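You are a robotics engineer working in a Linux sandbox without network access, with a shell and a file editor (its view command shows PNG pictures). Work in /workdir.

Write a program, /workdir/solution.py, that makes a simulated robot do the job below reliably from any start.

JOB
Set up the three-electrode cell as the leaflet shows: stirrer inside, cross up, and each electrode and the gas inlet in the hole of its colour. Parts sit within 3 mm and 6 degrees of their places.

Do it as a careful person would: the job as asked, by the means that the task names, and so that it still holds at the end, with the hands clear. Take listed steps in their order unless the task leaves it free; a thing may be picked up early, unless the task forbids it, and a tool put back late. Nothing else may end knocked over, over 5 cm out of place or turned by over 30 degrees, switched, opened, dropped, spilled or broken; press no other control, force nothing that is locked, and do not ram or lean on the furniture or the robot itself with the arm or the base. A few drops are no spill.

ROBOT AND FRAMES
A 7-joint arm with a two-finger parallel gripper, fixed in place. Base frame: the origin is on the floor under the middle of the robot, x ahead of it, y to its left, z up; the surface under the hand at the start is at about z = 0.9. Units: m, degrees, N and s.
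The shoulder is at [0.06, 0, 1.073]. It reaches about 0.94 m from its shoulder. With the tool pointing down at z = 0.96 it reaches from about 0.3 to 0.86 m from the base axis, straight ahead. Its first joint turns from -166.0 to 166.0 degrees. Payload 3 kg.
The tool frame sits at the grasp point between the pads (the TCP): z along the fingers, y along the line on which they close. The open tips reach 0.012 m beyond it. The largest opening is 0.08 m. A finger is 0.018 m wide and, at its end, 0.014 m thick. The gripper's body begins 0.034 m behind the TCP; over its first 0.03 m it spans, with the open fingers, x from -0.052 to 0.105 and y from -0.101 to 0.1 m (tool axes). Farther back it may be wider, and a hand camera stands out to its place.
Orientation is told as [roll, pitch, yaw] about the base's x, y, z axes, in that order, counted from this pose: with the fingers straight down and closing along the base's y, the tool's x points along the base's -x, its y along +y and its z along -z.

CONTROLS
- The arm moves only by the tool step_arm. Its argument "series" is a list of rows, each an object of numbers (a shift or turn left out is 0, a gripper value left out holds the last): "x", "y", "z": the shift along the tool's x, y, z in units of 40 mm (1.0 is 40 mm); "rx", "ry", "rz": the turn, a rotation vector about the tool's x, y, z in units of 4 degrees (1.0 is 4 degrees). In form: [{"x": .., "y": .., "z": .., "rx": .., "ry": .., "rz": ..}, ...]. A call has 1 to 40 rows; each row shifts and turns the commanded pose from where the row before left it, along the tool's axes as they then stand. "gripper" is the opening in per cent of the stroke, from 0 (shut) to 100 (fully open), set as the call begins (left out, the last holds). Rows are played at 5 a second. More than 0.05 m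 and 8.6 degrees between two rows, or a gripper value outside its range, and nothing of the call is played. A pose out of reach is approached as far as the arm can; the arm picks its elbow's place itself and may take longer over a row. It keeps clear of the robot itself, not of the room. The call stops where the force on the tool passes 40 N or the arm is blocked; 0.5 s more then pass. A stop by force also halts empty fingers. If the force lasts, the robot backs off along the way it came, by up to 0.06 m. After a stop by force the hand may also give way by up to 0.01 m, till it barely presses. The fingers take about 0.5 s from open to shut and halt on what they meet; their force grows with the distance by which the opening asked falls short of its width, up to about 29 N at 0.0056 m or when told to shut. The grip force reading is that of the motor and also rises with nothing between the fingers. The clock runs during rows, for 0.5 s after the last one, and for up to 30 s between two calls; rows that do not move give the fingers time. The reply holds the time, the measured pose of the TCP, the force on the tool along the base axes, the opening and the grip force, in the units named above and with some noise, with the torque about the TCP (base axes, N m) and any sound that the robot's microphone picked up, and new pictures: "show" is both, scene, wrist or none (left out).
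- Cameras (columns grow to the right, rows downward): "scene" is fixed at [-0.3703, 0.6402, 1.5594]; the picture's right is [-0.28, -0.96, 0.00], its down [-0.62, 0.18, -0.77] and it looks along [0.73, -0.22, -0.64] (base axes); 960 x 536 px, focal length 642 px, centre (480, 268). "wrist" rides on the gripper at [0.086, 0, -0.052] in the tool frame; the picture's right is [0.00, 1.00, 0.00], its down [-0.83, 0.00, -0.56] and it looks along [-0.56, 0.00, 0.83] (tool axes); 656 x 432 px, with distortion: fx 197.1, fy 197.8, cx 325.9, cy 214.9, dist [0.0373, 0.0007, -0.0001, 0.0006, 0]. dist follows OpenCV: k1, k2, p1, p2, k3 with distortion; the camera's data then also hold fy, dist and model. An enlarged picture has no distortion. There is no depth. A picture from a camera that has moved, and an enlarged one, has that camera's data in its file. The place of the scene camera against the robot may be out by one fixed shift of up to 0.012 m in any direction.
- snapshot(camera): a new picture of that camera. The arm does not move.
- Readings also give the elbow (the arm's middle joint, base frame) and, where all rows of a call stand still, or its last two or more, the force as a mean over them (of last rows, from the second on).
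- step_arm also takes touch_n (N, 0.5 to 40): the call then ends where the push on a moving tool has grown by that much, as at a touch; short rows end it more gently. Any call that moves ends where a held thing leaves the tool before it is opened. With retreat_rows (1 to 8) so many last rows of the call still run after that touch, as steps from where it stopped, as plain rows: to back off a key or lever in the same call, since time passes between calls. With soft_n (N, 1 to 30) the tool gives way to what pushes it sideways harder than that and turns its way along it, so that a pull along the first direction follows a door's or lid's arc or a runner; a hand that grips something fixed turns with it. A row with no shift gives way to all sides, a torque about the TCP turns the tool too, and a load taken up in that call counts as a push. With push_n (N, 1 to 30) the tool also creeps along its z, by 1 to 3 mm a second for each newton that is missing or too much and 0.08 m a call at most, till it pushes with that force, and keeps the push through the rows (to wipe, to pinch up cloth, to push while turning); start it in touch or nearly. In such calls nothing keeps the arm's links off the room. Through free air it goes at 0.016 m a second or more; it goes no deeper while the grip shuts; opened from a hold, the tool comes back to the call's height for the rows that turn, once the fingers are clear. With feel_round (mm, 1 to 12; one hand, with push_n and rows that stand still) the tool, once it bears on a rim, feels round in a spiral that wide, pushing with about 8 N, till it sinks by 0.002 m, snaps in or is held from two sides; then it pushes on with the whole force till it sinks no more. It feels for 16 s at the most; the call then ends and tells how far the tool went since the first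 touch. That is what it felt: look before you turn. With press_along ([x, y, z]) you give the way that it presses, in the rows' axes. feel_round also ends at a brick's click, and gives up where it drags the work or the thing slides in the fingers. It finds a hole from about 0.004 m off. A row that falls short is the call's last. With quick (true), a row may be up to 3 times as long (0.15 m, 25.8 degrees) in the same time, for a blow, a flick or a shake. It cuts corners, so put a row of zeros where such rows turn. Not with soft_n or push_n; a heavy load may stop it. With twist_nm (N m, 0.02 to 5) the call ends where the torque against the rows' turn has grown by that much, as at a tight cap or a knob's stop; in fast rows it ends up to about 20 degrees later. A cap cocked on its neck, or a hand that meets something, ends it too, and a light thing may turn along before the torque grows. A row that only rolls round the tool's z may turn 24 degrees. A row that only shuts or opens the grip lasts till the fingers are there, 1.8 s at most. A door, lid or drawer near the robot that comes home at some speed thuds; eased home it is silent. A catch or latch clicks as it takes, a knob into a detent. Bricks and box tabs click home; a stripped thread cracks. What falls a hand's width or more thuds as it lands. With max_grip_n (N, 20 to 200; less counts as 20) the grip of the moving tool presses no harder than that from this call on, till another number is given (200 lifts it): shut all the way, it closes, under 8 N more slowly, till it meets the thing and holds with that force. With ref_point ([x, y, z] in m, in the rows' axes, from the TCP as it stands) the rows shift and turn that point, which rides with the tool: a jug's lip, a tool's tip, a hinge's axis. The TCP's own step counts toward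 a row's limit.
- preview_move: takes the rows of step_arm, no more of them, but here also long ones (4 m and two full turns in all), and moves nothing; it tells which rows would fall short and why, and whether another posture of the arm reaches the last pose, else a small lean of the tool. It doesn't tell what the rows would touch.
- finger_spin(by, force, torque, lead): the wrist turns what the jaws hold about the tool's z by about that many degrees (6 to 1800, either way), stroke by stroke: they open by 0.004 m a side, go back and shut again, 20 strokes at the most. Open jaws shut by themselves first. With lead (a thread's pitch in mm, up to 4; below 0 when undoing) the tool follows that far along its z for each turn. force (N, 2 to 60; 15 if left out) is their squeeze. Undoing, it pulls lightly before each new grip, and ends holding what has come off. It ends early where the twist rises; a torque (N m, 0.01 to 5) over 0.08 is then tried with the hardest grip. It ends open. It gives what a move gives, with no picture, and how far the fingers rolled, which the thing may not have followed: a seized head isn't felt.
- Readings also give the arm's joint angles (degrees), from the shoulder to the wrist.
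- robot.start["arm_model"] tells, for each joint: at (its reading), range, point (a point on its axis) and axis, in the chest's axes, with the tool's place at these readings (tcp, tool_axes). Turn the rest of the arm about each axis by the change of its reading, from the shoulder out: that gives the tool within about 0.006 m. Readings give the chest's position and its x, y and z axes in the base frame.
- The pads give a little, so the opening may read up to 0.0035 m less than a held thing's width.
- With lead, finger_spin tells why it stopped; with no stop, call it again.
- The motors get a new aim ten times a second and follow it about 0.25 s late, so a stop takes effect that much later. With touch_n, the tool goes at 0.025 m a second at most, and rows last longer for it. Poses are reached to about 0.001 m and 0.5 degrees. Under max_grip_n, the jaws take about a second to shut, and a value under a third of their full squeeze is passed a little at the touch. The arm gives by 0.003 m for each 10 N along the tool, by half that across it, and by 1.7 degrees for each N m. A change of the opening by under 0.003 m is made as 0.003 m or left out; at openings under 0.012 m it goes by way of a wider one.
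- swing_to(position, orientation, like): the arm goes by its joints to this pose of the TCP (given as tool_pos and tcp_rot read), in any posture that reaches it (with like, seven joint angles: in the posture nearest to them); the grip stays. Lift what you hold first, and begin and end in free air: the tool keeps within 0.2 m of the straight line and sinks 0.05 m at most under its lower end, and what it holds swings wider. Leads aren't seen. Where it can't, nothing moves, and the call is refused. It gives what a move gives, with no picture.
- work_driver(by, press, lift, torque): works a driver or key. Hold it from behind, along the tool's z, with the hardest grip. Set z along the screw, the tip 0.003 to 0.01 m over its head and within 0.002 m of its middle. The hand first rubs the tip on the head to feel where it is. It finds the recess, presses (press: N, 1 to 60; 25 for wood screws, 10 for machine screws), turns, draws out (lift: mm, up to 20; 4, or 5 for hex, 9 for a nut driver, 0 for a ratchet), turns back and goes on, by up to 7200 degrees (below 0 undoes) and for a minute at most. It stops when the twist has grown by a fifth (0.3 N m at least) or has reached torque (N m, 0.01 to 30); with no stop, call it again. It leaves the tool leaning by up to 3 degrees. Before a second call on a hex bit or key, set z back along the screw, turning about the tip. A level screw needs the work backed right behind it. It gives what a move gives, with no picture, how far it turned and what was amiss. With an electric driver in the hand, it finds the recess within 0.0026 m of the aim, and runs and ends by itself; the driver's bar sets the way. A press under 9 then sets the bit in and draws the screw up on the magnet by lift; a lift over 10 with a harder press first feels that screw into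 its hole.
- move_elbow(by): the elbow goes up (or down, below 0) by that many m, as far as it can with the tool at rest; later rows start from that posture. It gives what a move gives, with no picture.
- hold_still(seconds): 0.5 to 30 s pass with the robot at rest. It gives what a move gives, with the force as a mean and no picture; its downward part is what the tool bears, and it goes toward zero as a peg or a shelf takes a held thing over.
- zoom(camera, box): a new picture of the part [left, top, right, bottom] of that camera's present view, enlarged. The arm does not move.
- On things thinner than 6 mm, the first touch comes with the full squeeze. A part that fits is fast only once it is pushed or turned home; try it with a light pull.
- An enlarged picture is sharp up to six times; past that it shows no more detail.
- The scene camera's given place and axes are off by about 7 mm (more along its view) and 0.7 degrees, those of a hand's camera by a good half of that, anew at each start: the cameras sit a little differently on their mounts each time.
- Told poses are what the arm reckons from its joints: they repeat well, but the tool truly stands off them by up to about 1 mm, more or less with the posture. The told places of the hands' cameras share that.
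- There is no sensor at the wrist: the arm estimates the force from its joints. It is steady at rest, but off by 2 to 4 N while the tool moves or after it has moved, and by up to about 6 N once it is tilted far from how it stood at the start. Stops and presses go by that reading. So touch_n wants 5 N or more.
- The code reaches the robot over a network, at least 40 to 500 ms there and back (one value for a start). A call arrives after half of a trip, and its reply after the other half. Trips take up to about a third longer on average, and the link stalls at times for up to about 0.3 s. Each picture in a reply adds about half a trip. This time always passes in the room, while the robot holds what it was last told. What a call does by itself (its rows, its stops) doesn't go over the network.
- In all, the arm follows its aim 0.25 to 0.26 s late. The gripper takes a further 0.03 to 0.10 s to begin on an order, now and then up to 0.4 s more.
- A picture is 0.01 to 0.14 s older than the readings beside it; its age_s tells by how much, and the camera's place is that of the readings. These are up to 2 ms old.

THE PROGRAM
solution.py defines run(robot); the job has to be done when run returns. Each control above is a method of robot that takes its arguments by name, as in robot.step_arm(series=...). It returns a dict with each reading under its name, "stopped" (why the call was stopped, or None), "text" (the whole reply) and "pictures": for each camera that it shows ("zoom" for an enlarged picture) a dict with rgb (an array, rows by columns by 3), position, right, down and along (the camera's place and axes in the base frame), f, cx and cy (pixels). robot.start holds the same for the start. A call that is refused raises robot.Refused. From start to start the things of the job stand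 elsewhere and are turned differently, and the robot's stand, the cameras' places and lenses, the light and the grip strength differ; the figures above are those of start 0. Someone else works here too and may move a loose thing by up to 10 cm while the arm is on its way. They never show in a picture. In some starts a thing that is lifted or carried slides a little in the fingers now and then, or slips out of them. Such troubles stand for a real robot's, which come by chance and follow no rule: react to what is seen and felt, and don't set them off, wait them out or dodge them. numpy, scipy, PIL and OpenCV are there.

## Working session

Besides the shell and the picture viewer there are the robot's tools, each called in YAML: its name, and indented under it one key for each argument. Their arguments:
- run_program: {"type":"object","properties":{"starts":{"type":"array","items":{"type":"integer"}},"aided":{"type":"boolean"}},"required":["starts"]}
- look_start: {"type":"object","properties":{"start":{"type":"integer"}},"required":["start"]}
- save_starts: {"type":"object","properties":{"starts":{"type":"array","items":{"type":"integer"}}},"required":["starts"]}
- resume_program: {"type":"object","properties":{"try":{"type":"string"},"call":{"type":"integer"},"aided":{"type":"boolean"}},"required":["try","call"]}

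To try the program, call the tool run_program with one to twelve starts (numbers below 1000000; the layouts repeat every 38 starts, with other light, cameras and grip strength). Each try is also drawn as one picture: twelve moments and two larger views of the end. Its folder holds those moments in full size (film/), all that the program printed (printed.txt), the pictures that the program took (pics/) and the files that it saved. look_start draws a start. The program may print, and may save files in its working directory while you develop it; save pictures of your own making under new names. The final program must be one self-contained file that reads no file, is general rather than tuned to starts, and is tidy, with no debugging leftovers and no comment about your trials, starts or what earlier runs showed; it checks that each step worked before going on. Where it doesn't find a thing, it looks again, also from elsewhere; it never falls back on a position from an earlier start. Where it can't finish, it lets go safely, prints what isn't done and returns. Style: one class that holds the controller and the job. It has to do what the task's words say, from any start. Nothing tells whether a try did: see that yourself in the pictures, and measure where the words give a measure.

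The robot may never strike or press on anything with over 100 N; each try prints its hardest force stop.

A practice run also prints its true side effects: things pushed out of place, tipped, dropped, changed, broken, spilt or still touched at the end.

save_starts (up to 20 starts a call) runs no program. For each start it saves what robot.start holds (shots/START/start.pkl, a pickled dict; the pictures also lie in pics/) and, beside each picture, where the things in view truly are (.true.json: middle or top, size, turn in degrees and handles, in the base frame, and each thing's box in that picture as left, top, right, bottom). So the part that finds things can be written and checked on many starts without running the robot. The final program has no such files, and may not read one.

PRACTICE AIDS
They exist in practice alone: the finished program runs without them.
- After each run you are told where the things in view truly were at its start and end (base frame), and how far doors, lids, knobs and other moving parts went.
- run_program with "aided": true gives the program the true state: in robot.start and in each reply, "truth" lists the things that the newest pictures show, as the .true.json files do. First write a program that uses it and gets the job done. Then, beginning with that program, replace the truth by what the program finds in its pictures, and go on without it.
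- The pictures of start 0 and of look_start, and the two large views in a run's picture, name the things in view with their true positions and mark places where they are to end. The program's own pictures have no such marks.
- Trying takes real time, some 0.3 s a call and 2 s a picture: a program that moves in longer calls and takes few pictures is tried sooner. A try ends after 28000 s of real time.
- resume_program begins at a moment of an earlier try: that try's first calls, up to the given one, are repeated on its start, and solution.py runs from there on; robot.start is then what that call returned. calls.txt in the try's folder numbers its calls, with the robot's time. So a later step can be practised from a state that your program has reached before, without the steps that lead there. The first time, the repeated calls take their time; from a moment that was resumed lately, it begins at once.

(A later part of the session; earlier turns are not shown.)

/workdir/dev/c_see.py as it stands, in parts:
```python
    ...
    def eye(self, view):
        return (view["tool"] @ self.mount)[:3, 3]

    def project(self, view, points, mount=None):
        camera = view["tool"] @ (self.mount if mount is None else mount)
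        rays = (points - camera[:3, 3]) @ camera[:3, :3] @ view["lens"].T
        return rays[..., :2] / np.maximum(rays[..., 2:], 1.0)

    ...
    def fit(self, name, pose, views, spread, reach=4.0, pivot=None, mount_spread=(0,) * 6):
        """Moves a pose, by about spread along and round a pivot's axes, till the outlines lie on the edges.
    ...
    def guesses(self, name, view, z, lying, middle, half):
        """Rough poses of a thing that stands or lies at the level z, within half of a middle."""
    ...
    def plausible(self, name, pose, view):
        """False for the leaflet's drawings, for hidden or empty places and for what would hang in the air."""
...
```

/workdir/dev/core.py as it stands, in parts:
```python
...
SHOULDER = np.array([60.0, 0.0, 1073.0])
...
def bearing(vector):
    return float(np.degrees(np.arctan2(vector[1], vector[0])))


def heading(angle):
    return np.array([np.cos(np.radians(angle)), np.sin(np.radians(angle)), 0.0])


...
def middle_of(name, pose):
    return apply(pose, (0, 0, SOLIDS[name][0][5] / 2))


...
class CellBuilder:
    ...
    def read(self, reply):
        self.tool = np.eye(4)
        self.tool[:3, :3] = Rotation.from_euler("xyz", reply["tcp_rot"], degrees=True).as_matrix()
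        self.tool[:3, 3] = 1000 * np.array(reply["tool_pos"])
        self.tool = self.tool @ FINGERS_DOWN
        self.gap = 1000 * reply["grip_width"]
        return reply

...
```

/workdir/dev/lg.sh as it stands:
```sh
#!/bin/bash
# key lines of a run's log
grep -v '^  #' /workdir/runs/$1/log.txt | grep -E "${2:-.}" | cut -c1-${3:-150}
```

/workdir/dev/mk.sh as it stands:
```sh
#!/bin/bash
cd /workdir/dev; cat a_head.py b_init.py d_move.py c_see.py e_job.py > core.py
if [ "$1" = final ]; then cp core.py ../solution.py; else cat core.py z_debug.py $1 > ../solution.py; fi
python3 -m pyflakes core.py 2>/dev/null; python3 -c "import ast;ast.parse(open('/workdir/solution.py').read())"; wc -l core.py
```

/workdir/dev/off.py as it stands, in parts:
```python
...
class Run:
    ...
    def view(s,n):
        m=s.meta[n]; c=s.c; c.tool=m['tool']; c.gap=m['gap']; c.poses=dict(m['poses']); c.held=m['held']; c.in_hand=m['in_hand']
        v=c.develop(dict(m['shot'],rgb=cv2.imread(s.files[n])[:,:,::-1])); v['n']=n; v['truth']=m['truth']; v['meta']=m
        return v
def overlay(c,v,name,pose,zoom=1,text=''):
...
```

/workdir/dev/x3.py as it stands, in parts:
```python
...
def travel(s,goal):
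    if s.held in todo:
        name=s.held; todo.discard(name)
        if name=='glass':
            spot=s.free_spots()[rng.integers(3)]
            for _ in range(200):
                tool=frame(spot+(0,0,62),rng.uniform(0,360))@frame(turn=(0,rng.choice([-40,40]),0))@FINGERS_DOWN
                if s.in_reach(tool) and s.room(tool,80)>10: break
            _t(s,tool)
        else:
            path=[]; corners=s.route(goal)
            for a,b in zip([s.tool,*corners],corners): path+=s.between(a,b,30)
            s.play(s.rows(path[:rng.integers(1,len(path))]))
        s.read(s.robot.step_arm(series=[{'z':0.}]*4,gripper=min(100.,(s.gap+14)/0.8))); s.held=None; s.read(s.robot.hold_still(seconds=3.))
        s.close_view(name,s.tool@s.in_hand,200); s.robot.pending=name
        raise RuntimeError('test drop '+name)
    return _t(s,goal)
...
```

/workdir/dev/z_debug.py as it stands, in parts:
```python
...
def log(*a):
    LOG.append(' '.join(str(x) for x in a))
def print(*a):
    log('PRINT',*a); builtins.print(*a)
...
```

run_program:
  starts: [0,11,16,7]
  aided: true

```text
start 0: the program ran to its end; ended at 192 s after 89 calls; force stops 0; side effects: none; picture: runs/026_start0/film.png
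truly, at the start (base frame, m): cell stand middle [0.325, 0.544, 0.957], turned -52.0 degrees; glass cell middle [0.112, 0.605, 0.93], turned 64.0 degrees; stirrer disc middle [0.071, 0.702, 0.907], turned 132.0 degrees; cell lid middle [0.284, 0.706, 0.909], turned 8.0 degrees; reference electrode middle [0.423, 0.42, 0.953], turned -73.0 degrees; working electrode middle [0.434, 0.382, 0.953], turned -73.0 degrees; gas inlet middle [0.446, 0.343, 0.954], turned -73.0 degrees; counter electrode middle [0.457, 0.305, 0.953], turned -73.0 degrees; electrode holder middle [0.44, 0.363, 0.93], turned -73.0 degrees
truly, at the end (base frame, m): cell stand middle [0.392, 0.581, 0.957], turned -51.0 degrees; glass cell middle [0.386, 0.577, 0.96], turned -59.0 degrees; stirrer disc middle [0.071, 0.702, 0.907], turned 132.0 degrees; cell lid middle [0.284, 0.706, 0.909], turned 8.0 degrees; reference electrode middle [0.423, 0.42, 0.953], turned -73.0 degrees; working electrode middle [0.434, 0.382, 0.953], turned -73.0 degrees; gas inlet middle [0.446, 0.343, 0.954], turned -73.0 degrees; counter electrode middle [0.457, 0.305, 0.953], turned -73.0 degrees; electrode cell leaflet middle [0.549, 0.674, 1.033], turned -45.0 degrees; electrode holder middle [0.44, 0.363, 0.93], turned -73.0 degrees; lid rest middle [0.172, 0.766, 0.903], turned -45.0 degrees; wash bottle middle [0.621, 0.905, 1.005], turned 165.0 degrees
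MOVED cell stand t15-17 cur None [59. 33.  0.] 1.0 0
MOVED cell stand t17-17 cur None [8. 4. 0.] 0.0 0
Trouble: the views of the stand do not agree.
Trouble: test drop glass.
fell glass [0.137, 0.546, 0.93] 0 seen (array([137., 548., 930.]), 0)
['glass']
cpu 70 t 191 calls 89

start 11: the program ran to its end; ended at 178 s after 72 calls; force stops 0; side effects: none; picture: runs/026_start11/film.png
truly, at the start (base frame, m): cell stand middle [0.409, 0.535, 0.957], turned -49.0 degrees; glass cell middle [0.47, 0.379, 0.93], turned 122.0 degrees; stirrer disc middle [0.335, 0.657, 0.907], turned -94.0 degrees; cell lid middle [0.154, 0.653, 0.909], turned -32.0 degrees; reference electrode middle [0.533, 0.466, 0.953], turned -46.0 degrees; working electrode middle [0.561, 0.437, 0.953], turned -46.0 degrees; gas inlet middle [0.588, 0.408, 0.954], turned -46.0 degrees; counter electrode middle [0.616, 0.379, 0.953], turned -46.0 degrees; electrode holder middle [0.575, 0.423, 0.93], turned -46.0 degrees; electrode cell leaflet middle [0.627, 0.642, 1.033], turned -55.0 degrees
truly, at the end (base frame, m): cell stand middle [0.409, 0.535, 0.957], turned -49.0 degrees; glass cell middle [0.404, 0.531, 0.96], turned -76.0 degrees; stirrer disc middle [0.335, 0.657, 0.907], turned -94.0 degrees; cell lid middle [0.154, 0.653, 0.909], turned -32.0 degrees; reference electrode middle [0.533, 0.466, 0.953], turned -46.0 degrees; working electrode middle [0.561, 0.437, 0.953], turned -46.0 degrees; gas inlet middle [0.588, 0.408, 0.954], turned -46.0 degrees; counter electrode middle [0.616, 0.379, 0.953], turned -46.0 degrees; electrode cell leaflet middle [0.627, 0.642, 1.033], turned -55.0 degrees; electrode holder middle [0.575, 0.423, 0.93],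 turned -46.0 degrees; lid rest middle [0.243, 0.766, 0.903], turned -45.0 degrees; wash bottle middle [0.692, 0.905, 1.005], turned 165.0 degrees
Trouble: test drop glass.
fell glass [0.414, 0.256, 0.93] 0 seen (array([414., 257., 930.]), 0)
['glass']
cpu 66 t 176 calls 72

start 16: the program ran to its end; ended at 201 s after 84 calls; force stops 0; side effects: none; picture: runs/026_start16/film.png
truly, at the start (base frame, m): cell stand middle [0.443, 0.44, 0.957], turned 109.0 degrees; glass cell middle [0.339, 0.551, 0.93], turned 11.0 degrees; stirrer disc middle [0.226, 0.526, 0.907], turned -34.0 degrees; cell lid middle [0.268, 0.743, 0.909], turned -104.0 degrees; reference electrode middle [0.527, 0.284, 0.953], turned -33.0 degrees; working electrode middle [0.561, 0.263, 0.953], turned -33.0 degrees; gas inlet middle [0.594, 0.241, 0.954], turned -33.0 degrees; counter electrode middle [0.628, 0.22, 0.953], turned -33.0 degrees; lid rest middle [0.278, 0.66, 0.903], turned -45.0 degrees
truly, at the end (base frame, m): cell stand middle [0.443, 0.44, 0.957], turned 109.0 degrees; glass cell middle [0.45, 0.442, 0.96], turned -38.0 degrees; stirrer disc middle [0.226, 0.526, 0.907], turned -34.0 degrees; cell lid middle [0.268, 0.743, 0.909], turned -104.0 degrees; reference electrode middle [0.527, 0.284, 0.953], turned -33.0 degrees; working electrode middle [0.561, 0.263, 0.953], turned -33.0 degrees; gas inlet middle [0.594, 0.241, 0.954], turned -33.0 degrees; counter electrode middle [0.628, 0.22, 0.953], turned -33.0 degrees; electrode cell leaflet middle [0.587, 0.582, 1.033], turned -46.0 degrees; electrode holder middle [0.578, 0.252, 0.93], turned -33.0 degrees; lid rest middle [0.278, 0.66, 0.903], turned -45.0 degrees; wash bottle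 middle [0.727, 0.799, 1.005], turned 165.0 degrees
Trouble: test drop glass.
fell glass [0.224, 0.396, 0.93] 0 seen (array([225., 397., 929.]), 0)
Trouble: the glass is not where it was.
['glass']
cpu 118 t 200 calls 84

start 7: the program ran to its end; ended at 164 s after 72 calls; force stops 0; side effects: none; picture: runs/026_start7/film.png
truly, at the start (base frame, m): cell stand middle [0.414, 0.518, 0.957], turned -103.0 degrees; glass cell middle [0.295, 0.365, 0.93], turned 133.0 degrees; stirrer disc middle [0.239, 0.516, 0.907], turned 167.0 degrees; cell lid middle [0.206, 0.769, 0.909], turned -18.0 degrees; reference electrode middle [0.581, 0.322, 0.953], turned -60.0 degrees; working electrode middle [0.601, 0.287, 0.953], turned -60.0 degrees; gas inlet middle [0.621, 0.252, 0.954], turned -60.0 degrees; counter electrode middle [0.641, 0.218, 0.953], turned -60.0 degrees; electrode holder middle [0.611, 0.27, 0.93], turned -60.0 degrees
truly, at the end (base frame, m): cell stand middle [0.414, 0.518, 0.957], turned -103.0 degrees; glass cell middle [0.408, 0.52, 0.96], turned -83.0 degrees; stirrer disc middle [0.239, 0.516, 0.907], turned 167.0 degrees; cell lid middle [0.206, 0.769, 0.909], turned -18.0 degrees; reference electrode middle [0.581, 0.322, 0.953], turned -60.0 degrees; working electrode middle [0.601, 0.287, 0.953], turned -60.0 degrees; gas inlet middle [0.621, 0.252, 0.954], turned -60.0 degrees; counter electrode middle [0.641, 0.218, 0.953], turned -60.0 degrees; electrode cell leaflet middle [0.607, 0.607, 1.033], turned -45.0 degrees; lid rest middle [0.278, 0.66, 0.903], turned -45.0 degrees; wash bottle middle [0.727, 0.799, 1.005], turned 165.0 degrees; electrode holder middle [0.611, 0.27, 0.93], turned -60.0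 degrees; safety goggles middle [0.552, 0.933, 0.937], turned 140.0 degrees
Trouble: test drop glass.
fell glass [0.376, 0.378, 0.93] 0 seen (array([376., 379., 931.]), 0)
['glass']
cpu 65 t 162 calls 72
```

```bash
cd /workdir; sed -i 's/rng.choice(\[-40,40\])/rng.choice([-64,64])/; s/spot+(0,0,62)/spot+(0,0,50)/; s/s.room(tool,80)>10/s.room(tool,80)>1 and abs(s.roll(tool)-130)<70/; s/range(200)/range(2000)/; s/spot=s.free_spots()\[rng.integers(3)\]/spot=s.picked_from[:3,3]/' dev/x3.py dev/x4.py; dev/mk.sh x4.py
```

```text
1233 core.py
```

run_program:
  starts: [0,17,16,3]
  aided: true

```text
start 0: the program ran to its end; ended at 167 s after 73 calls; force stops 0; side effects: none; picture: runs/027_start0/film.png
truly, at the start (base frame, m): cell stand middle [0.325, 0.544, 0.957], turned -52.0 degrees; glass cell middle [0.112, 0.605, 0.93], turned 64.0 degrees; stirrer disc middle [0.071, 0.702, 0.907], turned 132.0 degrees; cell lid middle [0.284, 0.706, 0.909], turned 8.0 degrees; reference electrode middle [0.423, 0.42, 0.953], turned -73.0 degrees; working electrode middle [0.434, 0.382, 0.953], turned -73.0 degrees; gas inlet middle [0.446, 0.343, 0.954], turned -73.0 degrees; counter electrode middle [0.457, 0.305, 0.953], turned -73.0 degrees; electrode holder middle [0.44, 0.363, 0.93], turned -73.0 degrees
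truly, at the end (base frame, m): cell stand middle [0.325, 0.544, 0.957], turned -52.0 degrees; glass cell middle [0.319, 0.539, 0.96], turned -48.0 degrees; stirrer disc middle [0.071, 0.702, 0.907], turned 132.0 degrees; cell lid middle [0.284, 0.706, 0.909], turned 8.0 degrees; reference electrode middle [0.423, 0.42, 0.953], turned -73.0 degrees; working electrode middle [0.434, 0.382, 0.953], turned -73.0 degrees; gas inlet middle [0.446, 0.343, 0.954], turned -73.0 degrees; counter electrode middle [0.457, 0.305, 0.953], turned -73.0 degrees; electrode cell leaflet middle [0.549, 0.674, 1.033], turned -45.0 degrees; electrode holder middle [0.44, 0.363, 0.93], turned -73.0 degrees; lid rest middle [0.172, 0.766, 0.903], turned -45.0 degrees; wash bottle middle [0.621, 0.905, 1.005], turned 165.0 degrees
Trouble: test drop glass.
fell glass [0.109, 0.605, 0.929] 90 seen (array([106., 606., 930.]), 90)
['glass']
cpu 66 t 166 calls 73

start 17: the program ran to its end; ended at 327 s after 90 calls; force stops 0; side effects: none; picture: runs/027_start17/film.png
truly, at the start (base frame, m): cell stand middle [0.397, 0.519, 0.957], turned 23.0 degrees; glass cell middle [0.296, 0.686, 0.93], turned -42.0 degrees; stirrer disc middle [0.139, 0.569, 0.907], turned -48.0 degrees; cell lid middle [0.229, 0.61, 0.909], turned -25.0 degrees; reference electrode middle [0.445, 0.377, 0.953], turned -45.0 degrees; working electrode middle [0.474, 0.348, 0.953], turned -45.0 degrees; gas inlet middle [0.502, 0.32, 0.954], turned -45.0 degrees; counter electrode middle [0.53, 0.292, 0.953], turned -45.0 degrees
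truly, at the end (base frame, m): cell stand middle [0.397, 0.519, 0.957], turned 23.0 degrees; glass cell middle [0.292, 0.689, 0.929], turned 92.0 degrees; stirrer disc middle [0.139, 0.569, 0.907], turned -48.0 degrees; cell lid middle [0.229, 0.61, 0.909], turned -25.0 degrees; reference electrode middle [0.445, 0.377, 0.953], turned -45.0 degrees; working electrode middle [0.474, 0.348, 0.953], turned -45.0 degrees; gas inlet middle [0.502, 0.32, 0.954], turned -45.0 degrees; counter electrode middle [0.53, 0.292, 0.953], turned -45.0 degrees; electrode holder middle [0.488, 0.334, 0.93], turned -45.0 degrees; electrode cell leaflet middle [0.586, 0.655, 1.033], turned -39.0 degrees
Trouble: test drop glass.
fell glass [0.292, 0.689, 0.929] 90 seen (array([443., 379., 930.]), 0)
Trouble: the glass is not where it was.
Trouble: the glass is not where it was.
Trouble: the glass is not where it was.
Trouble: the glass is not where it was.
[]
cpu 317 t 326 calls 90

start 16: the program ran to its end; ended at 166 s after 71 calls; force stops 0; side effects: none; picture: runs/027_start16/film.png
truly, at the start (base frame, m): cell stand middle [0.443, 0.44, 0.957], turned 109.0 degrees; glass cell middle [0.339, 0.551, 0.93], turned 11.0 degrees; stirrer disc middle [0.226, 0.526, 0.907], turned -34.0 degrees; cell lid middle [0.268, 0.743, 0.909], turned -104.0 degrees; reference electrode middle [0.527, 0.284, 0.953], turned -33.0 degrees; working electrode middle [0.561, 0.263, 0.953], turned -33.0 degrees; gas inlet middle [0.594, 0.241, 0.954], turned -33.0 degrees; counter electrode middle [0.628, 0.22, 0.953], turned -33.0 degrees; lid rest middle [0.278, 0.66, 0.903], turned -45.0 degrees
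truly, at the end (base frame, m): cell stand middle [0.443, 0.44, 0.957], turned 109.0 degrees; glass cell middle [0.449, 0.442, 0.96], turned 68.0 degrees; stirrer disc middle [0.226, 0.526, 0.907], turned -34.0 degrees; cell lid middle [0.268, 0.743, 0.909], turned -104.0 degrees; reference electrode middle [0.527, 0.284, 0.953], turned -33.0 degrees; working electrode middle [0.561, 0.263, 0.953], turned -33.0 degrees; gas inlet middle [0.594, 0.241, 0.954], turned -33.0 degrees; counter electrode middle [0.628, 0.22, 0.953], turned -33.0 degrees; electrode cell leaflet middle [0.587, 0.582, 1.033], turned -46.0 degrees; electrode holder middle [0.578, 0.252, 0.93], turned -33.0 degrees; lid rest middle [0.278, 0.66, 0.903], turned -45.0 degrees; wash bottle middle [0.727, 0.799, 1.005], turned 165.0 degrees
Trouble: test drop glass.
fell glass [0.33, 0.542, 0.929] 90 seen (array([311., 552., 929.]), 90)
['glass']
cpu 64 t 165 calls 71

start 3: the program ran to its end; ended at 186 s after 85 calls; force stops 0; side effects: none; picture: runs/027_start3/film.png
truly, at the start (base frame, m): cell stand middle [0.441, 0.483, 0.957], turned 136.0 degrees; glass cell middle [0.385, 0.692, 0.93], turned 33.0 degrees; stirrer disc middle [0.315, 0.626, 0.907], turned 122.0 degrees; cell lid middle [0.281, 0.516, 0.909], turned 165.0 degrees; reference electrode middle [0.535, 0.4, 0.953], turned -65.0 degrees; working electrode middle [0.551, 0.364, 0.953], turned -65.0 degrees; gas inlet middle [0.568, 0.328, 0.954], turned -65.0 degrees; counter electrode middle [0.585, 0.291, 0.953], turned -65.0 degrees
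truly, at the end (base frame, m): cell stand middle [0.499, 0.533, 0.957], turned 133.0 degrees; glass cell middle [0.504, 0.539, 0.96], turned 36.0 degrees; stirrer disc middle [0.315, 0.626, 0.907], turned 122.0 degrees; cell lid middle [0.281, 0.516, 0.909], turned 165.0 degrees; reference electrode middle [0.535, 0.4, 0.953], turned -65.0 degrees; working electrode middle [0.551, 0.364, 0.953], turned -65.0 degrees; gas inlet middle [0.568, 0.328, 0.954], turned -65.0 degrees; counter electrode middle [0.585, 0.291, 0.953], turned -65.0 degrees; electrode cell leaflet middle [0.607, 0.678, 1.033], turned -45.0 degrees; electrode holder middle [0.56, 0.346, 0.93], turned -65.0 degrees; lid rest middle [0.278, 0.73, 0.903], turned -45.0 degrees; wash bottle middle [0.727, 0.87, 1.005], turned 165.0 degrees; funnel middle [0.87, 0.728, 0.962], turned 135.0 degrees
MOVED cell stand t19-21 cur None [58. 50.  0.] -3.0 0
Trouble: the views of the stand do not agree.
Trouble: the views of the stand do not agree.
Trouble: the arm did not get where it was sent.
['glass']
cpu 16 t 184 calls 85
```

```bash
cd /workdir; dev/lg.sh 027_start3 "fit stand|spot stand|PRINT" | head -9; dev/lg.sh 027_start17 "spot glass"| tail -n +3; cat > /tmp/t.py <<'E'
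exec(open('/workdir/dev/off.py').read())
ims=[]
for run in ('027_start17','027_start16','027_start0'):
    r=Run(run); c=r.c; L=open(r.dir+'/log.txt').read().split('test drop')[1]
    ns=eval([l for l in L.split('\n') if l.startswith('spot glass')][0].split('glass ')[1].split(']')[0]+']')
    out=[]
    for n in ns:
        v=r.view(n); T=v['truth']['glass cell']; mid=SHOULDER+640*heading(bearing(c.poses['stand'][:3,3]-SHOULDER))
        for h,ly in ((0,False),(0,True)):
            t=time.time()
            for g in c.guesses('glass',v,c.bench+h,ly,mid,440):
                if c.plausible('glass',g,v):
                    p,s,_=c.fit('glass',g,[v],(6,6,0,0,0,10*ly),3); out.append((round(s,2),n,ly,int(norm(middle_of('glass',p)-1000*np.array(T['centre']))),p))
    out.sort(key=lambda o:-o[0]); print(run,[o[:4] for o in out[:7]],'true',[o[:4] for o in out if o[3]<5][:3])
    for o in (out[0],([o for o in out if o[3]<5]+out)[0]):
        v=r.view(o[1]); u=c.project(v,middle_of('glass',o[4])).astype(int); im=np.pad(overlay(c,v,'glass',o[4],zoom=2),((160,160),(160,160),(0,0))); ims.append(im[2*u[1]:2*u[1]+320,2*u[0]+27:2*u[0]+293])
cv2.imwrite('/tmp/m.png',np.hstack(ims))
E
python3 /tmp/t.py | sed 's/np.float64//g'
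```

```text
spot stand [3] 20 ERR 1.0 9.0 0.0 a0.9 lean 0.0/0
PRINT MOVED cell stand t19-21 cur None [58. 50.  0.] -3.0 0
fit stand [5, 7, 9, 11, 13, 15] share 0.03 moved [-0.1 -7.5 -0.6] ERR -57.4 -48.2 -0.6 a3.3 lean 0.0/0
PRINT Trouble: the views of the stand do not agree.
spot stand [20] 20 ERR 1.3 8.3 0.0 a179.3 lean 0.0/0
fit stand [22, 24, 26, 28, 30] share 0.15 moved [-0.1 -6.   0.6] ERR 1.2 2.3 0.6 a179.6 lean 0.0/0
PRINT Trouble: the views of the stand do not agree.
spot stand [35] 20 ERR 0.8 7.8 0.0 a-0.5 lean 0.0/0
fit stand [37, 39, 41, 43, 45] share 0.72 moved [-1.2 -7.4  0.3] ERR -0.5 0.3 0.3 a-0.5 lean 0.0/0
spot glass [27] 3 ERR 0.1 -0.6 0.1 lean 0.0/0
spot glass [43, 44, 45, 46] 237 ERR 150.6 -309.7 10.1 lean 0.0/90
spot glass [49] 2 ERR None
spot glass [53, 54, 55, 56] 233 ERR None
spot glass [58, 59, 60, 61] 225 ERR -296.2 -127.1 39.1 lean 90.0/90
spot glass [64] 3 ERR None
spot glass [68, 69, 70, 71] 235 ERR None
spot glass [73, 74, 75, 76] 228 ERR -71.6 -96.7 10.1 lean 0.0/90
spot glass [79] 3 ERR None
spot glass [83, 84, 85, 86] 235 ERR 142.9 -311.5 40.1 lean 0.0/90
spot glass [89] 1 ERR None
027_start17 [((0.43), 44, False, 344), ((0.35), 46, True, 36), ((0.34), 43, True, 472), ((0.34), 45, True, 122), ((0.33), 43, True, 274), ((0.32), 46, True, 107), ((0.32), 46, True, 121)] true []
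027_start16 [((0.57), 45, True, 21), ((0.4), 43, True, 369), ((0.38), 44, True, 451), ((0.38), 45, True, 18), ((0.36), 43, True, 361), ((0.36), 43, True, 405), ((0.36), 46, False, 218)] true []
027_start0 [((0.67), 46, True, 2), ((0.65), 45, True, 2), ((0.56), 46, True, 0), ((0.48), 46, True, 21), ((0.45), 45, True, 18), ((0.43), 46, True, 17), ((0.43), 46, True, 18)] true [((0.67), 46, True, 2), ((0.65), 45, True, 2), ((0.56), 46, True, 0)]
```

View /tmp/m.png

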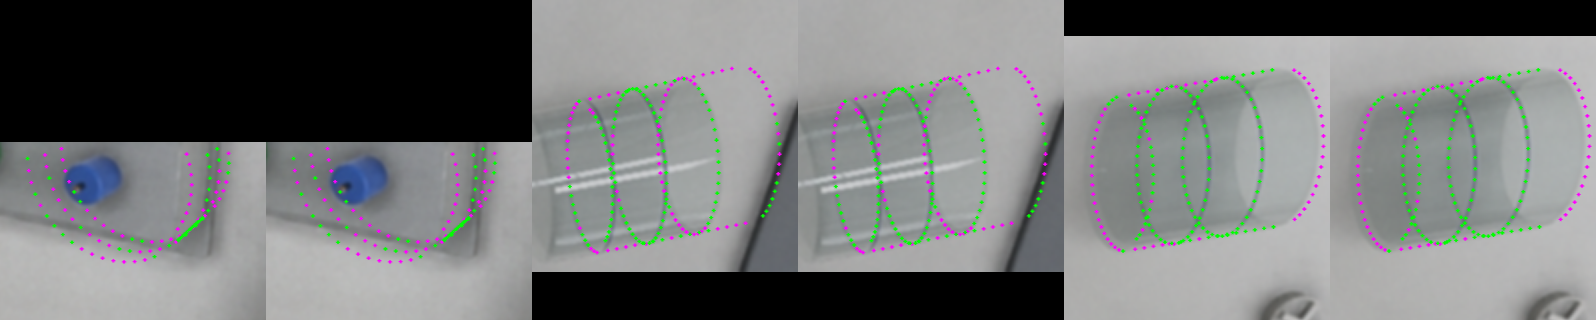

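```bash
cd /workdir; grep -h "fit seated\|see glass" runs/027_start0/log.txt runs/027_start16/log.txt | cut -c1-110; cat > /tmp/t.py <<'E'
exec(open('/workdir/dev/off.py').read())
ims=[]
for run in ('027_start17','027_start16','027_start0'):
    r=Run(run); c=r.c; L=open(r.dir+'/log.txt').read().split('test drop')[1]
    ns=eval([l for l in L.split('\n') if l.startswith('spot glass')][0].split('glass ')[1].split(']')[0]+']')
    if run!='027_start17': ns+=[n for f in r.fits if f[0]=='glass' and len(f[1])==2 and f[1][0]>ns[0] for n in f[1]][:2]
    for n in ns:
        v=r.view(n); P=1000*np.array(v['truth']['glass cell']['centre']); u=c.project(v,P).astype(int); h=int(48*v['lens'][0,0]/norm(P-c.eye(v)))
        if 0<u[0]<656 and 0<u[1]<437:
            im=np.pad(overlay(c,v,'',None),((h,h),(h,h),(0,0)))[u[1]:u[1]+2*h,u[0]:u[0]+2*h]; ims.append(cv2.resize(im,(320,320),interpolation=cv2.INTER_CUBIC)); print(run,n,end='; ')
ims+=[ims[0]*0]*10; cv2.imwrite('/tmp/m.png',np.vstack([np.hstack(ims[:5]),np.hstack(ims[5:10])]))
E
python3 /tmp/t.py
```

```text
see glass 34 [ 0.3  0.4 -0.2] [-0.   0.4 -0. ] prior ERR -0.2 -0.6 0.3 lean 0.1/0
see glass 58 [ 1.2  0.1 -0.2] [-0. -0.  0.] prior ERR 30.1 -8.5 41.7 lean 90.0/90
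see glass 63 [ 0.8 -0.5  0.5] [0.4 1.7 1.2] prior ERR -1.7 -0.5 -1.1 lean 0.2/0
fit seated glass [72] share 1.00 moved [ 0.3 -0.4  0. ] ERR -0.2 -0.2 0.7 lean 0.0/0
see glass 34 [ 0.4 -0.4 -0.3] [0.1 0.  0. ] prior ERR -0.7 0.7 -0.4 lean 0.1/0
see glass 58 [ 1.2  0.1 -0.9] [ 0.  -0.3  0. ] prior ERR 26.4 -14.3 32.5 lean 89.8/90
see glass 61 [-0.3 -0.   0.3] [-0.1  0.1  0.1] prior ERR -0.3 0.7 0.3 lean 0.4/0
fit seated glass [70] share 1.00 moved [-0.8 -0.7  0. ] ERR 0.0 -0.1 0.3 lean 0.0/0
027_start17 46; 027_start16 45; 027_start16 46; 027_start16 49; 027_start16 51; 027_start0 45; 027_start0 46; 027_start0 49; 027_start0 51; 
```

View /tmp/m.png

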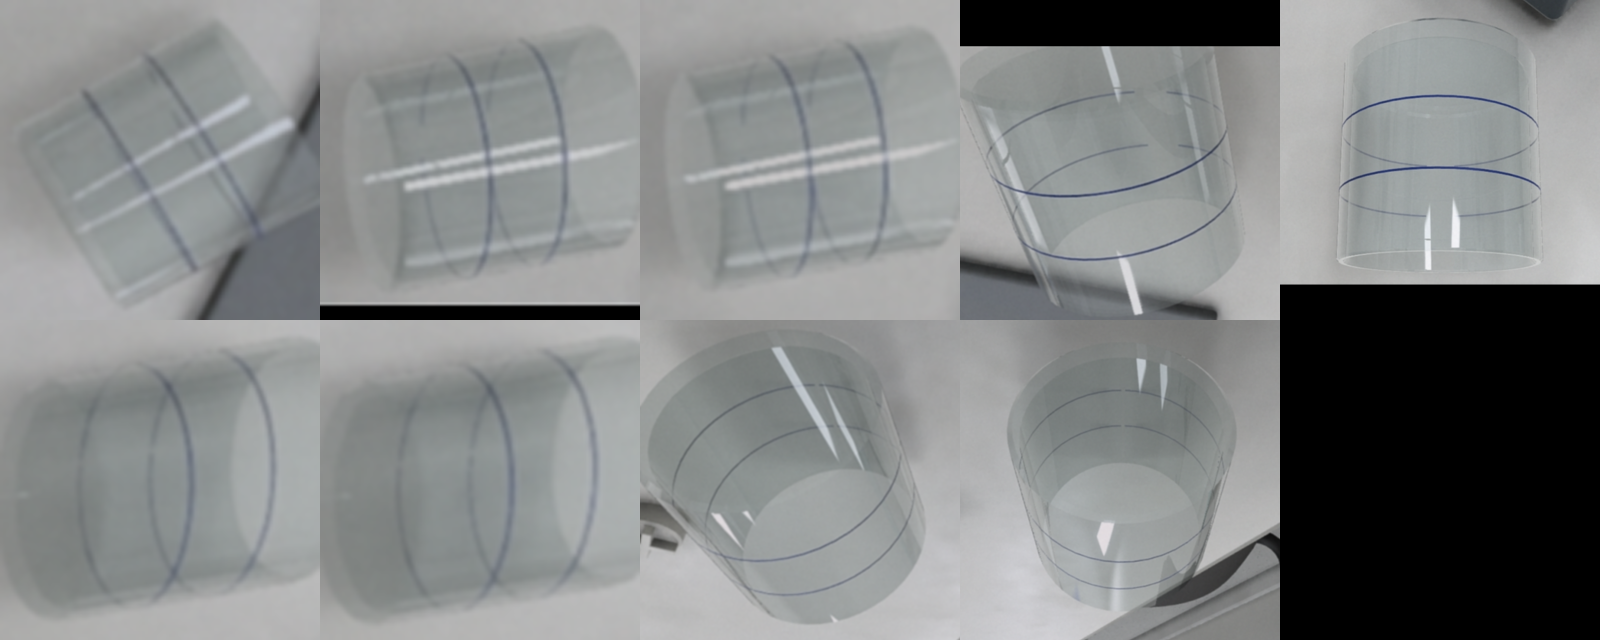

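```bash
cd /workdir; cat dev/mk.sh; cat dev/a_head.py dev/b_init.py
```

```text
#!/bin/bash
cd /workdir/dev; cat a_head.py b_init.py d_move.py c_see.py e_job.py > core.py
if [ "$1" = final ]; then cp core.py ../solution.py; else cat core.py z_debug.py $1 > ../solution.py; fi
python3 -m pyflakes core.py 2>/dev/null; python3 -c "import ast;ast.parse(open('/workdir/solution.py').read())"; wc -l core.py
"""Sets up the three-electrode cell as the leaflet shows.

Lengths are in mm and angles in degrees; a pose is a 4 x 4 matrix. Every thing is found and measured
with the wrist camera, by fitting the outlines of its known shape to the edges in the pictures.
"""
import itertools

import cv2
import numpy as np
from numpy.linalg import inv, norm
from scipy.ndimage import gaussian_filter1d, uniform_filter1d
from scipy.optimize import minimize
from scipy.spatial.transform import Rotation

BENCH_Z = 900.0
WRIST_REACH = 714.0
SHOULDER = np.array([60.0, 0.0, 1073.0])
FINGERS_DOWN = np.diag([-1.0, 1.0, -1.0, 1.0])

# Frames: the stand's lies under the middle of its ring with y towards the rod, the lid's under its
# plug with y towards the tab, an electrode's under its cap, the leaflet's in its printed face.
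PLATE_TOP, RING_FLOOR, GLASS_FLOOR, LID_SEAT, LID_TOP, HOLDER_TOP = 28.0, 30.0, 4.0, 83.0, 19.0, 60.0
HOLES = {"yellow": (12, 12), "blue": (-12, 12), "red": (12, -12), "green": (-12, -12)}
STEPS = {"glass": "stand", "stirrer": "glass", "lid": "glass", **dict.fromkeys(HOLES, "lid")}
TITLES = {"stand": "stand", "glass": "glass", "stirrer": "stirrer", "lid": "lid", "yellow": "gas inlet",
          "blue": "reference electrode", "red": "counter electrode", "green": "working electrode"}

# Solids as (half width, half depth, corner radius, y of the middle, lowest z, highest z).
ELECTRODE = ((0, 0, 6, 0, 0, 24), (0, 0, 2.5, 0, 24, 34), (0, 0, 3, 0, -46, 0))
SOLIDS = {
    "stand": ((62, 65, 0, 7, 0, 28), (0, 0, 35.2, 0, 28, 44), (0, 0, 4, 50, 28, 114)),
    "glass": ((0, 0, 29, 0, 0, 60),),
    "stirrer": ((0, 0, 11, 0, 0, 13),),
    "lid": ((0, 0, 29.5, 0, 0, 19), (8.5, 15, 0, 44, 7, 19)),
    "holder": ((88, 34, 0, 0, 0, 10), (84, 17, 0, 0, 0, 60)),
    "leaflet": ((214, 156, 0, 152, -200, 5),),
    **{colour: ELECTRODE for colour in HOLES},
}

# Brightness of the leaflet's face in squares of 20 mm, from its top row down.
LEAFLET_LEAN = 62.0
LEAFLET_PRINT = (
    "878887777878899999999", "899987899778998789988", "999988999889987889888",
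    "999899977998778998799", "985689966886666897699", "955538766675665786668",
    "843368655775776665568", "998798987886666788788", "788887888889999877778",
    "998898988989769844546", "998899966988557833535", "997788866885443634535",
    "966568655573334734535", "865578655688757833335", "887788877778888777777",
)

# For each kind of outline, the mix of red, green and blue that is higher on its left side.
MIXES = {
    "light": (1 / 3, 1 / 3, 1 / 3), "dark": (-1 / 3, -1 / 3, -1 / 3),
    "either": (1 / 3, 1 / 3, 1 / 3), "line": (1 / 3, 1 / 3, 1 / 3),
    "red": (1, -0.5, -0.5), "green": (-0.7, 1, -0.3), "blue": (-0.7, -0.3, 1), "yellow": (0.6, 0.4, -1),
}
HUES = {"red": 0, "yellow": 46, "green": 135, "blue": 220}


def frame(place=(0, 0, 0), yaw=0.0, turn=(0, 0, 0)):
    """The pose at a place, turned by yaw about z and then by the rotation vector turn."""
    pose = np.eye(4)
    spin = Rotation.from_rotvec([turn, (0, 0, yaw)], degrees=True).as_matrix()
    pose[:3, :3], pose[:3, 3] = spin[0] @ spin[1], place
    return pose


def apply(pose, points):
    return np.asarray(points, float) @ pose[:3, :3].T + pose[:3, 3]


def shifted(pose, shift):
    return frame(shift) @ pose


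def turn_of(pose):
    return Rotation.from_matrix(pose[:3, :3]).as_rotvec(degrees=True)


def bearing(vector):
    return float(np.degrees(np.arctan2(vector[1], vector[0])))


def heading(angle):
    return np.array([np.cos(np.radians(angle)), np.sin(np.radians(angle)), 0.0])


def lean_of(pose):
    return float(np.degrees(np.arccos(np.clip(pose[2, 2], -1, 1))))


def middle_of(name, pose):
    return apply(pose, (0, 0, SOLIDS[name][0][5] / 2))


def is_lying(pose):
    return lean_of(pose) > 45


def laid(name, place, yaw):
    """The pose of a part that lies on its side with its middle over a place."""
    _, _, radius, _, _, high = SOLIDS[name][0]
    return frame(np.add(place, (0, 0, radius)), yaw) @ frame(turn=(0, 90, 0)) @ frame((0, 0, -high / 2))


def shape_of(name, pose):
    return "lying " + name if name in HOLES and is_lying(pose) else name


def arc(radius, z, first=0.0, last=360.0, middle=(0, 0), count=48):
    angles = np.radians(first + (last - first) * (np.arange(count) + 0.5) / count)
    return np.c_[radius * np.cos(angles), radius * np.sin(angles), 0 * angles] + (*middle, z)


def line(start, end, count=16):
    return np.linspace(np.array(start, float), np.array(end, float), count)


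def skin(x, y, z, pitch):
    """Points all over the surface of the box with these ranges."""
    ticks = [np.linspace(low, high, int(np.ceil((high - low) / pitch)) + 1) for low, high in (x, y, z)]
    points = np.stack(np.meshgrid(*ticks), axis=-1).reshape(-1, 3)
    return points[((points == points.min(0)) | (points == points.max(0))).any(1)]


# The share of a thing's outlines that has to lie on edges for it to count as seen.
LEAST_SHARE = {"stand": 0.5, "glass": 0.42, "stirrer": 0.6, "lid": 0.5, **dict.fromkeys(HOLES, 0.5)}

# Where a thing may be, as (height over the bench, lying): first as it is laid out, then after a fall.
LEVELS = {
    "stand": ((0, False),),
    "glass": ((0, False), (RING_FLOOR, False), (0, True), (PLATE_TOP, True)),
    "stirrer": ((0, False), (RING_FLOOR + GLASS_FLOOR, False), (PLATE_TOP, False)),
    "lid": ((0, False), (LID_SEAT, False), (PLATE_TOP, False)),
    **dict.fromkeys(HOLES, ((HOLDER_TOP, False), (LID_SEAT + LID_TOP, False), (0, True), (PLATE_TOP, True))),
}

# For each part: height of the finger tips in its frame, its width between the pads, the opening
# before the grip, the opening that lets it go, and how far above its place it first meets anything.
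GRIPS = {
    "glass": (38.0, 57.4, 80, 72, 15),
    "stirrer": (10.3, 15.4, 30, 19.4, 32),
    "lid": (8.5, 58.4, 80, 70, 25),
    **{colour: (4.0, 11.2, 30, 20, 46) for colour in HOLES},
}
HOVERS = {"glass": 95.0, "stirrer": 65.0, "lid": 48.0}
STIRRER_FALL = 28.5
HOVER = 70.0
TOUCH_N = 7.0
TRIES = 9


class CellBuilder:
    """The controller of the arm and the job of setting up the cell."""

    def __init__(self, robot):
        self.robot = robot
        self.tool, self.gap = np.eye(4), 80.0
        self.read(robot.start)
        self.lens = robot.start["pictures"]["wrist"]
        camera = np.eye(4)
        axes = np.column_stack([self.lens[axis] for axis in ("right", "down", "along")])
        camera[:3, :3] = Rotation.from_matrix(axes).as_matrix()
        camera[:3, 3] = 1000 * np.array(self.lens["position"])
        self.mount = inv(self.tool) @ camera
        self.finger = np.concatenate([skin((-9, 9), (0, 14), (-6, 12), 4.5),
                                      skin((-10, 10), (3, 20), (-15, -8), 7),
                                      skin((-10.5, 10.5), (3, 27), (-34, -20), 7)])
        self.body = np.concatenate([skin((-22, 22), (-101, 101), (-50, -34), 9),
                                    skin((-32, 32), (-103, 103), (-100, -58), 22),
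                                    skin((-52, -28), (-20, 20), (-83, -46), 12),
                                    skin((75, 111), (-14, 14), (-82, -46), 10),
                                    *(arc(radius, z, count=20) for radius, z in
                                      ((90, -115), (90, -150), (50, -200), (50, -250), (50, -295)))])
        self.white = None
        self.bench = BENCH_Z
        self.calibrated = False
        self.poses, self.slots, self.feet, self.overview, self.phantoms, self.done = {}, {}, [], [], [], []
        self.held, self.held_width, self.in_hand, self.sight_error = None, 0.0, np.eye(4), np.eye(4)
        self.picked_from, self.handled = np.eye(4), set()
```

```bash
cd /workdir; cat dev/d_move.py
```

```text
    # ------------------------------------------------------------------ room and reach

    def hand_points(self, gap):
        finger = self.finger + (0, gap / 2, 0)
        return np.concatenate([finger, finger * (1, -1, 1), self.body])

    @staticmethod
    def thing_points(name):
        points = []
        for wide, deep, radius, middle, low, high in SOLIDS[name]:
            points.append(skin((-wide, wide), (middle - deep, middle + deep), (low, high), 6) if wide else
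                          np.concatenate([arc(radius, z, count=int(6 + radius)) for z in
                                          np.linspace(low, high, 2 + int((high - low) / 10))]))
        return np.concatenate(points)

    def distances(self, points, skip=()):
        """How far each point is from the known things."""
        least = np.full(len(points), np.inf)
        for name, pose in self.poses.items():
            if name not in skip:
                x, y, z = apply(inv(pose), points).T
                for wide, deep, radius, middle, low, high in SOLIDS[name]:
                    side = np.hypot(np.maximum(abs(x) - wide, 0), np.maximum(abs(y - middle) - deep, 0)) - radius
                    level = np.maximum(low - z, z - high)
                    least = np.minimum(least, np.hypot(np.maximum(side, 0), np.maximum(level, 0)))
        return least

    @staticmethod
    def wrist(tool):
        """Where the arm's wrist joint stands for a pose of the tool."""
        flange = tool[:3, 3] - 207 * tool[:3, 2]
        outward = heading(bearing(flange - SHOULDER))
        outward -= tool[:3, 2] * (outward @ tool[:3, 2])
        return flange - 88 * outward / norm(outward)

    def room(self, tool, gap, near=(), load=None):
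        """The least distance of the hand, the wrist and any load (points) from the known things.

        The fingers are free to come close to the things that are named as near.
        """
        fingers, body = np.split(apply(tool, self.hand_points(gap)), [2 * len(self.finger)])
        fingers = fingers if load is None else np.concatenate([fingers, apply(tool, load)])
        wrist = self.wrist(tool)
        forearm = wrist + np.outer((0, 0.15, 0.3), SHOULDER + (0, 0, 250) - wrist)
        distances = self.distances(np.concatenate([body, forearm]))
        return min(distances[:-3].min(), distances[-3:].min() - 75, self.distances(fingers, near).min(),
                   body[:, 2].min() - self.bench - 5, wrist[2] - self.bench - 68)

    @staticmethod
    def posture(tool):
        """The tool's yaw, as the wrist counts it, and its tilt (a rotation vector) in the yawed axes."""
        axis = np.cross((0, 0, -1), tool[:3, 2])
        tilt = axis * np.degrees(np.arccos(np.clip(-tool[2, 2], -1, 1))) / max(norm(axis), 1e-9)
        azimuth = bearing(tool[:3, 3] - SHOULDER)
        yaw = bearing(-(frame(turn=-tilt) @ tool)[:3, 0])
        return azimuth + (yaw - azimuth + 134) % 360 - 134, apply(frame(yaw=-yaw), tilt)

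    def roll(self, tool):
        """The yaw of the hand against the arm: at 0 the camera is on the robot's side."""
        return self.posture(tool)[0] - bearing(tool[:3, 3] - SHOULDER)

    def in_reach(self, tool):
        return (330 < norm(self.wrist(tool) - SHOULDER) < WRIST_REACH and norm(tool[:2, 3] - SHOULDER[:2]) > 280
                and -86 < self.roll(tool) < 187)

    def between(self, start, end, pace, turn=7.0):
        """Poses from after start up to end, no more than pace and turn apart."""
        (yaw_a, tilt_a), (yaw_b, tilt_b) = self.posture(start), self.posture(end)
        way = end[:3, 3] - start[:3, 3]
        count = int(max(norm(way) / pace, (abs(yaw_b - yaw_a) + norm(tilt_b - tilt_a)) / turn)) + 1
        return [frame(start[:3, 3] + way * share, yaw_a + (yaw_b - yaw_a) * share)
                @ frame(turn=tilt_a + (tilt_b - tilt_a) * share) @ FINGERS_DOWN
                for share in np.arange(1, count + 1) / count]

    def route(self, goal):
        """Corners of the lowest way to a goal that keeps well clear of things.

        A load is carried low for as long as it can be, with room below it to slide in the fingers.
        """
        load, low_ends = None, [self.tool]
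        if self.held:
            points = apply(self.in_hand, self.thing_points(self.held))
            load = np.concatenate([points, points - 12 * self.tool[2, :3]])
            level = self.between(self.tool, shifted(goal, (0, 0, min(self.tool[2, 3] - goal[2, 3], 0))), 30)
            low_ends += itertools.takewhile(lambda tool: self.in_reach(tool) and self.room(tool, self.gap, load=load) > 25
                                            and norm((tool - goal)[:2, 3]) > 80, level)

        def raised(tool, z, back):
            inward = -heading(bearing(tool[:3, 3] - SHOULDER))
            tool = shifted(tool, inward * back + (0, 0, max(z - tool[2, 3], 0)))
            for _ in range(25):
                if norm(self.wrist(tool) - SHOULDER) > WRIST_REACH:
                    tool = shifted(tool, inward * 10)
            return tool

        ends = [(tool[:2, 3], self.room(tool, self.gap, load=load) - 1.5) for tool in (self.tool, goal)]
        best, best_slack = None, -12.0
        for z, back in itertools.product((0, 1010, 1050, 1090, 1130, 1180, 1250), (0, 70)):
            corners = [low_ends[-1], raised(low_ends[-1], z, back), raised(goal, z, back), goal]
            slack = np.inf
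            for start, end in zip([self.tool, *corners], corners):
                for tool in self.between(start, end, 12, 6):
                    if slack > best_slack:
                        room = self.room(tool, self.gap, load=load)
                        wanted = min(20, *(least + norm(tool[:2, 3] - place) / 4 for place, least in ends))
                        slack = min(slack, room - wanted if room > min(wanted, 1.0) else -np.inf)
            if slack >= 0:
                return corners
            if slack > best_slack:
                best, best_slack = corners, slack
        if best is None:
            raise RuntimeError("no clear way for the arm")
        return best

    # ------------------------------------------------------------------ moving

    def read(self, reply):
        self.tool = np.eye(4)
        self.tool[:3, :3] = Rotation.from_euler("xyz", reply["tcp_rot"], degrees=True).as_matrix()
        self.tool[:3, 3] = 1000 * np.array(reply["tool_pos"])
        self.tool = self.tool @ FINGERS_DOWN
        self.gap = 1000 * reply["grip_width"]
        return reply

    def rows(self, path):
        rows = []
        for start, end in zip([self.tool, *path], path):
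            step = inv(start) @ end
            values = (*(step[:3, 3] / 40), *(turn_of(step) / 4))
            rows.append(dict(zip(("x", "y", "z", "rx", "ry", "rz"), map(float, values))))
        return rows

    def play(self, rows, **options):
        """Plays rows; returns whether the arm was stopped. Raises if a held thing has left the hand."""
        for first in range(0, len(rows), 40):
            reply = self.read(self.robot.step_arm(series=rows[first:first + 40], **options))
            if self.held and self.gap < self.held_width - 3:
                name, self.held = self.held, None
                raise RuntimeError(f"the {TITLES[name]} slipped out of the fingers")
            if reply["stopped"]:
                return True
        return False

    def glide(self, corners, pace, **options):
        """Moves in straight lines through the corners; returns whether the arm was stopped."""
        path = []
        for start, end in zip([self.tool, *corners], corners):
            if norm(end - start) > 1e-6:
                path += self.between(start, end, pace) + [end]
        return self.play(self.rows(path or corners), **options)

    def travel(self, goal):
        stopped = self.glide(self.route(goal), 30 if self.held else 42)
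        if stopped or norm(self.tool[:3, 3] - goal[:3, 3]) > 8:
            raise RuntimeError("the arm did not get where it was sent")

    def feel(self, goal, stages, paces, lead=(0, 0, 0)):
        """Shifts the tool towards a goal, up to a touch; returns whether it touched.

        It stops at each of the stages (shifts from the goal) to work off its error, which it
        counts at the leading point of the tool frame.
        """
        for stage, pace in zip(stages, paces):
            way = apply(goal, lead) + stage - apply(self.tool, lead)
            if self.glide([shifted(self.tool, way)], pace, touch_n=TOUCH_N):
                return True
        return False

    def set_gap(self, gap):
        self.play([{"z": 0.0}] * 4, gripper=float(gap / 0.8))

    def withdraw(self, by):
        """Goes straight up, or back along the fingers where that is out of reach."""
        up = shifted(self.tool, (0, 0, by))
        self.glide([up if self.in_reach(up) else self.tool @ frame((0, 0, -by))], 12)
```

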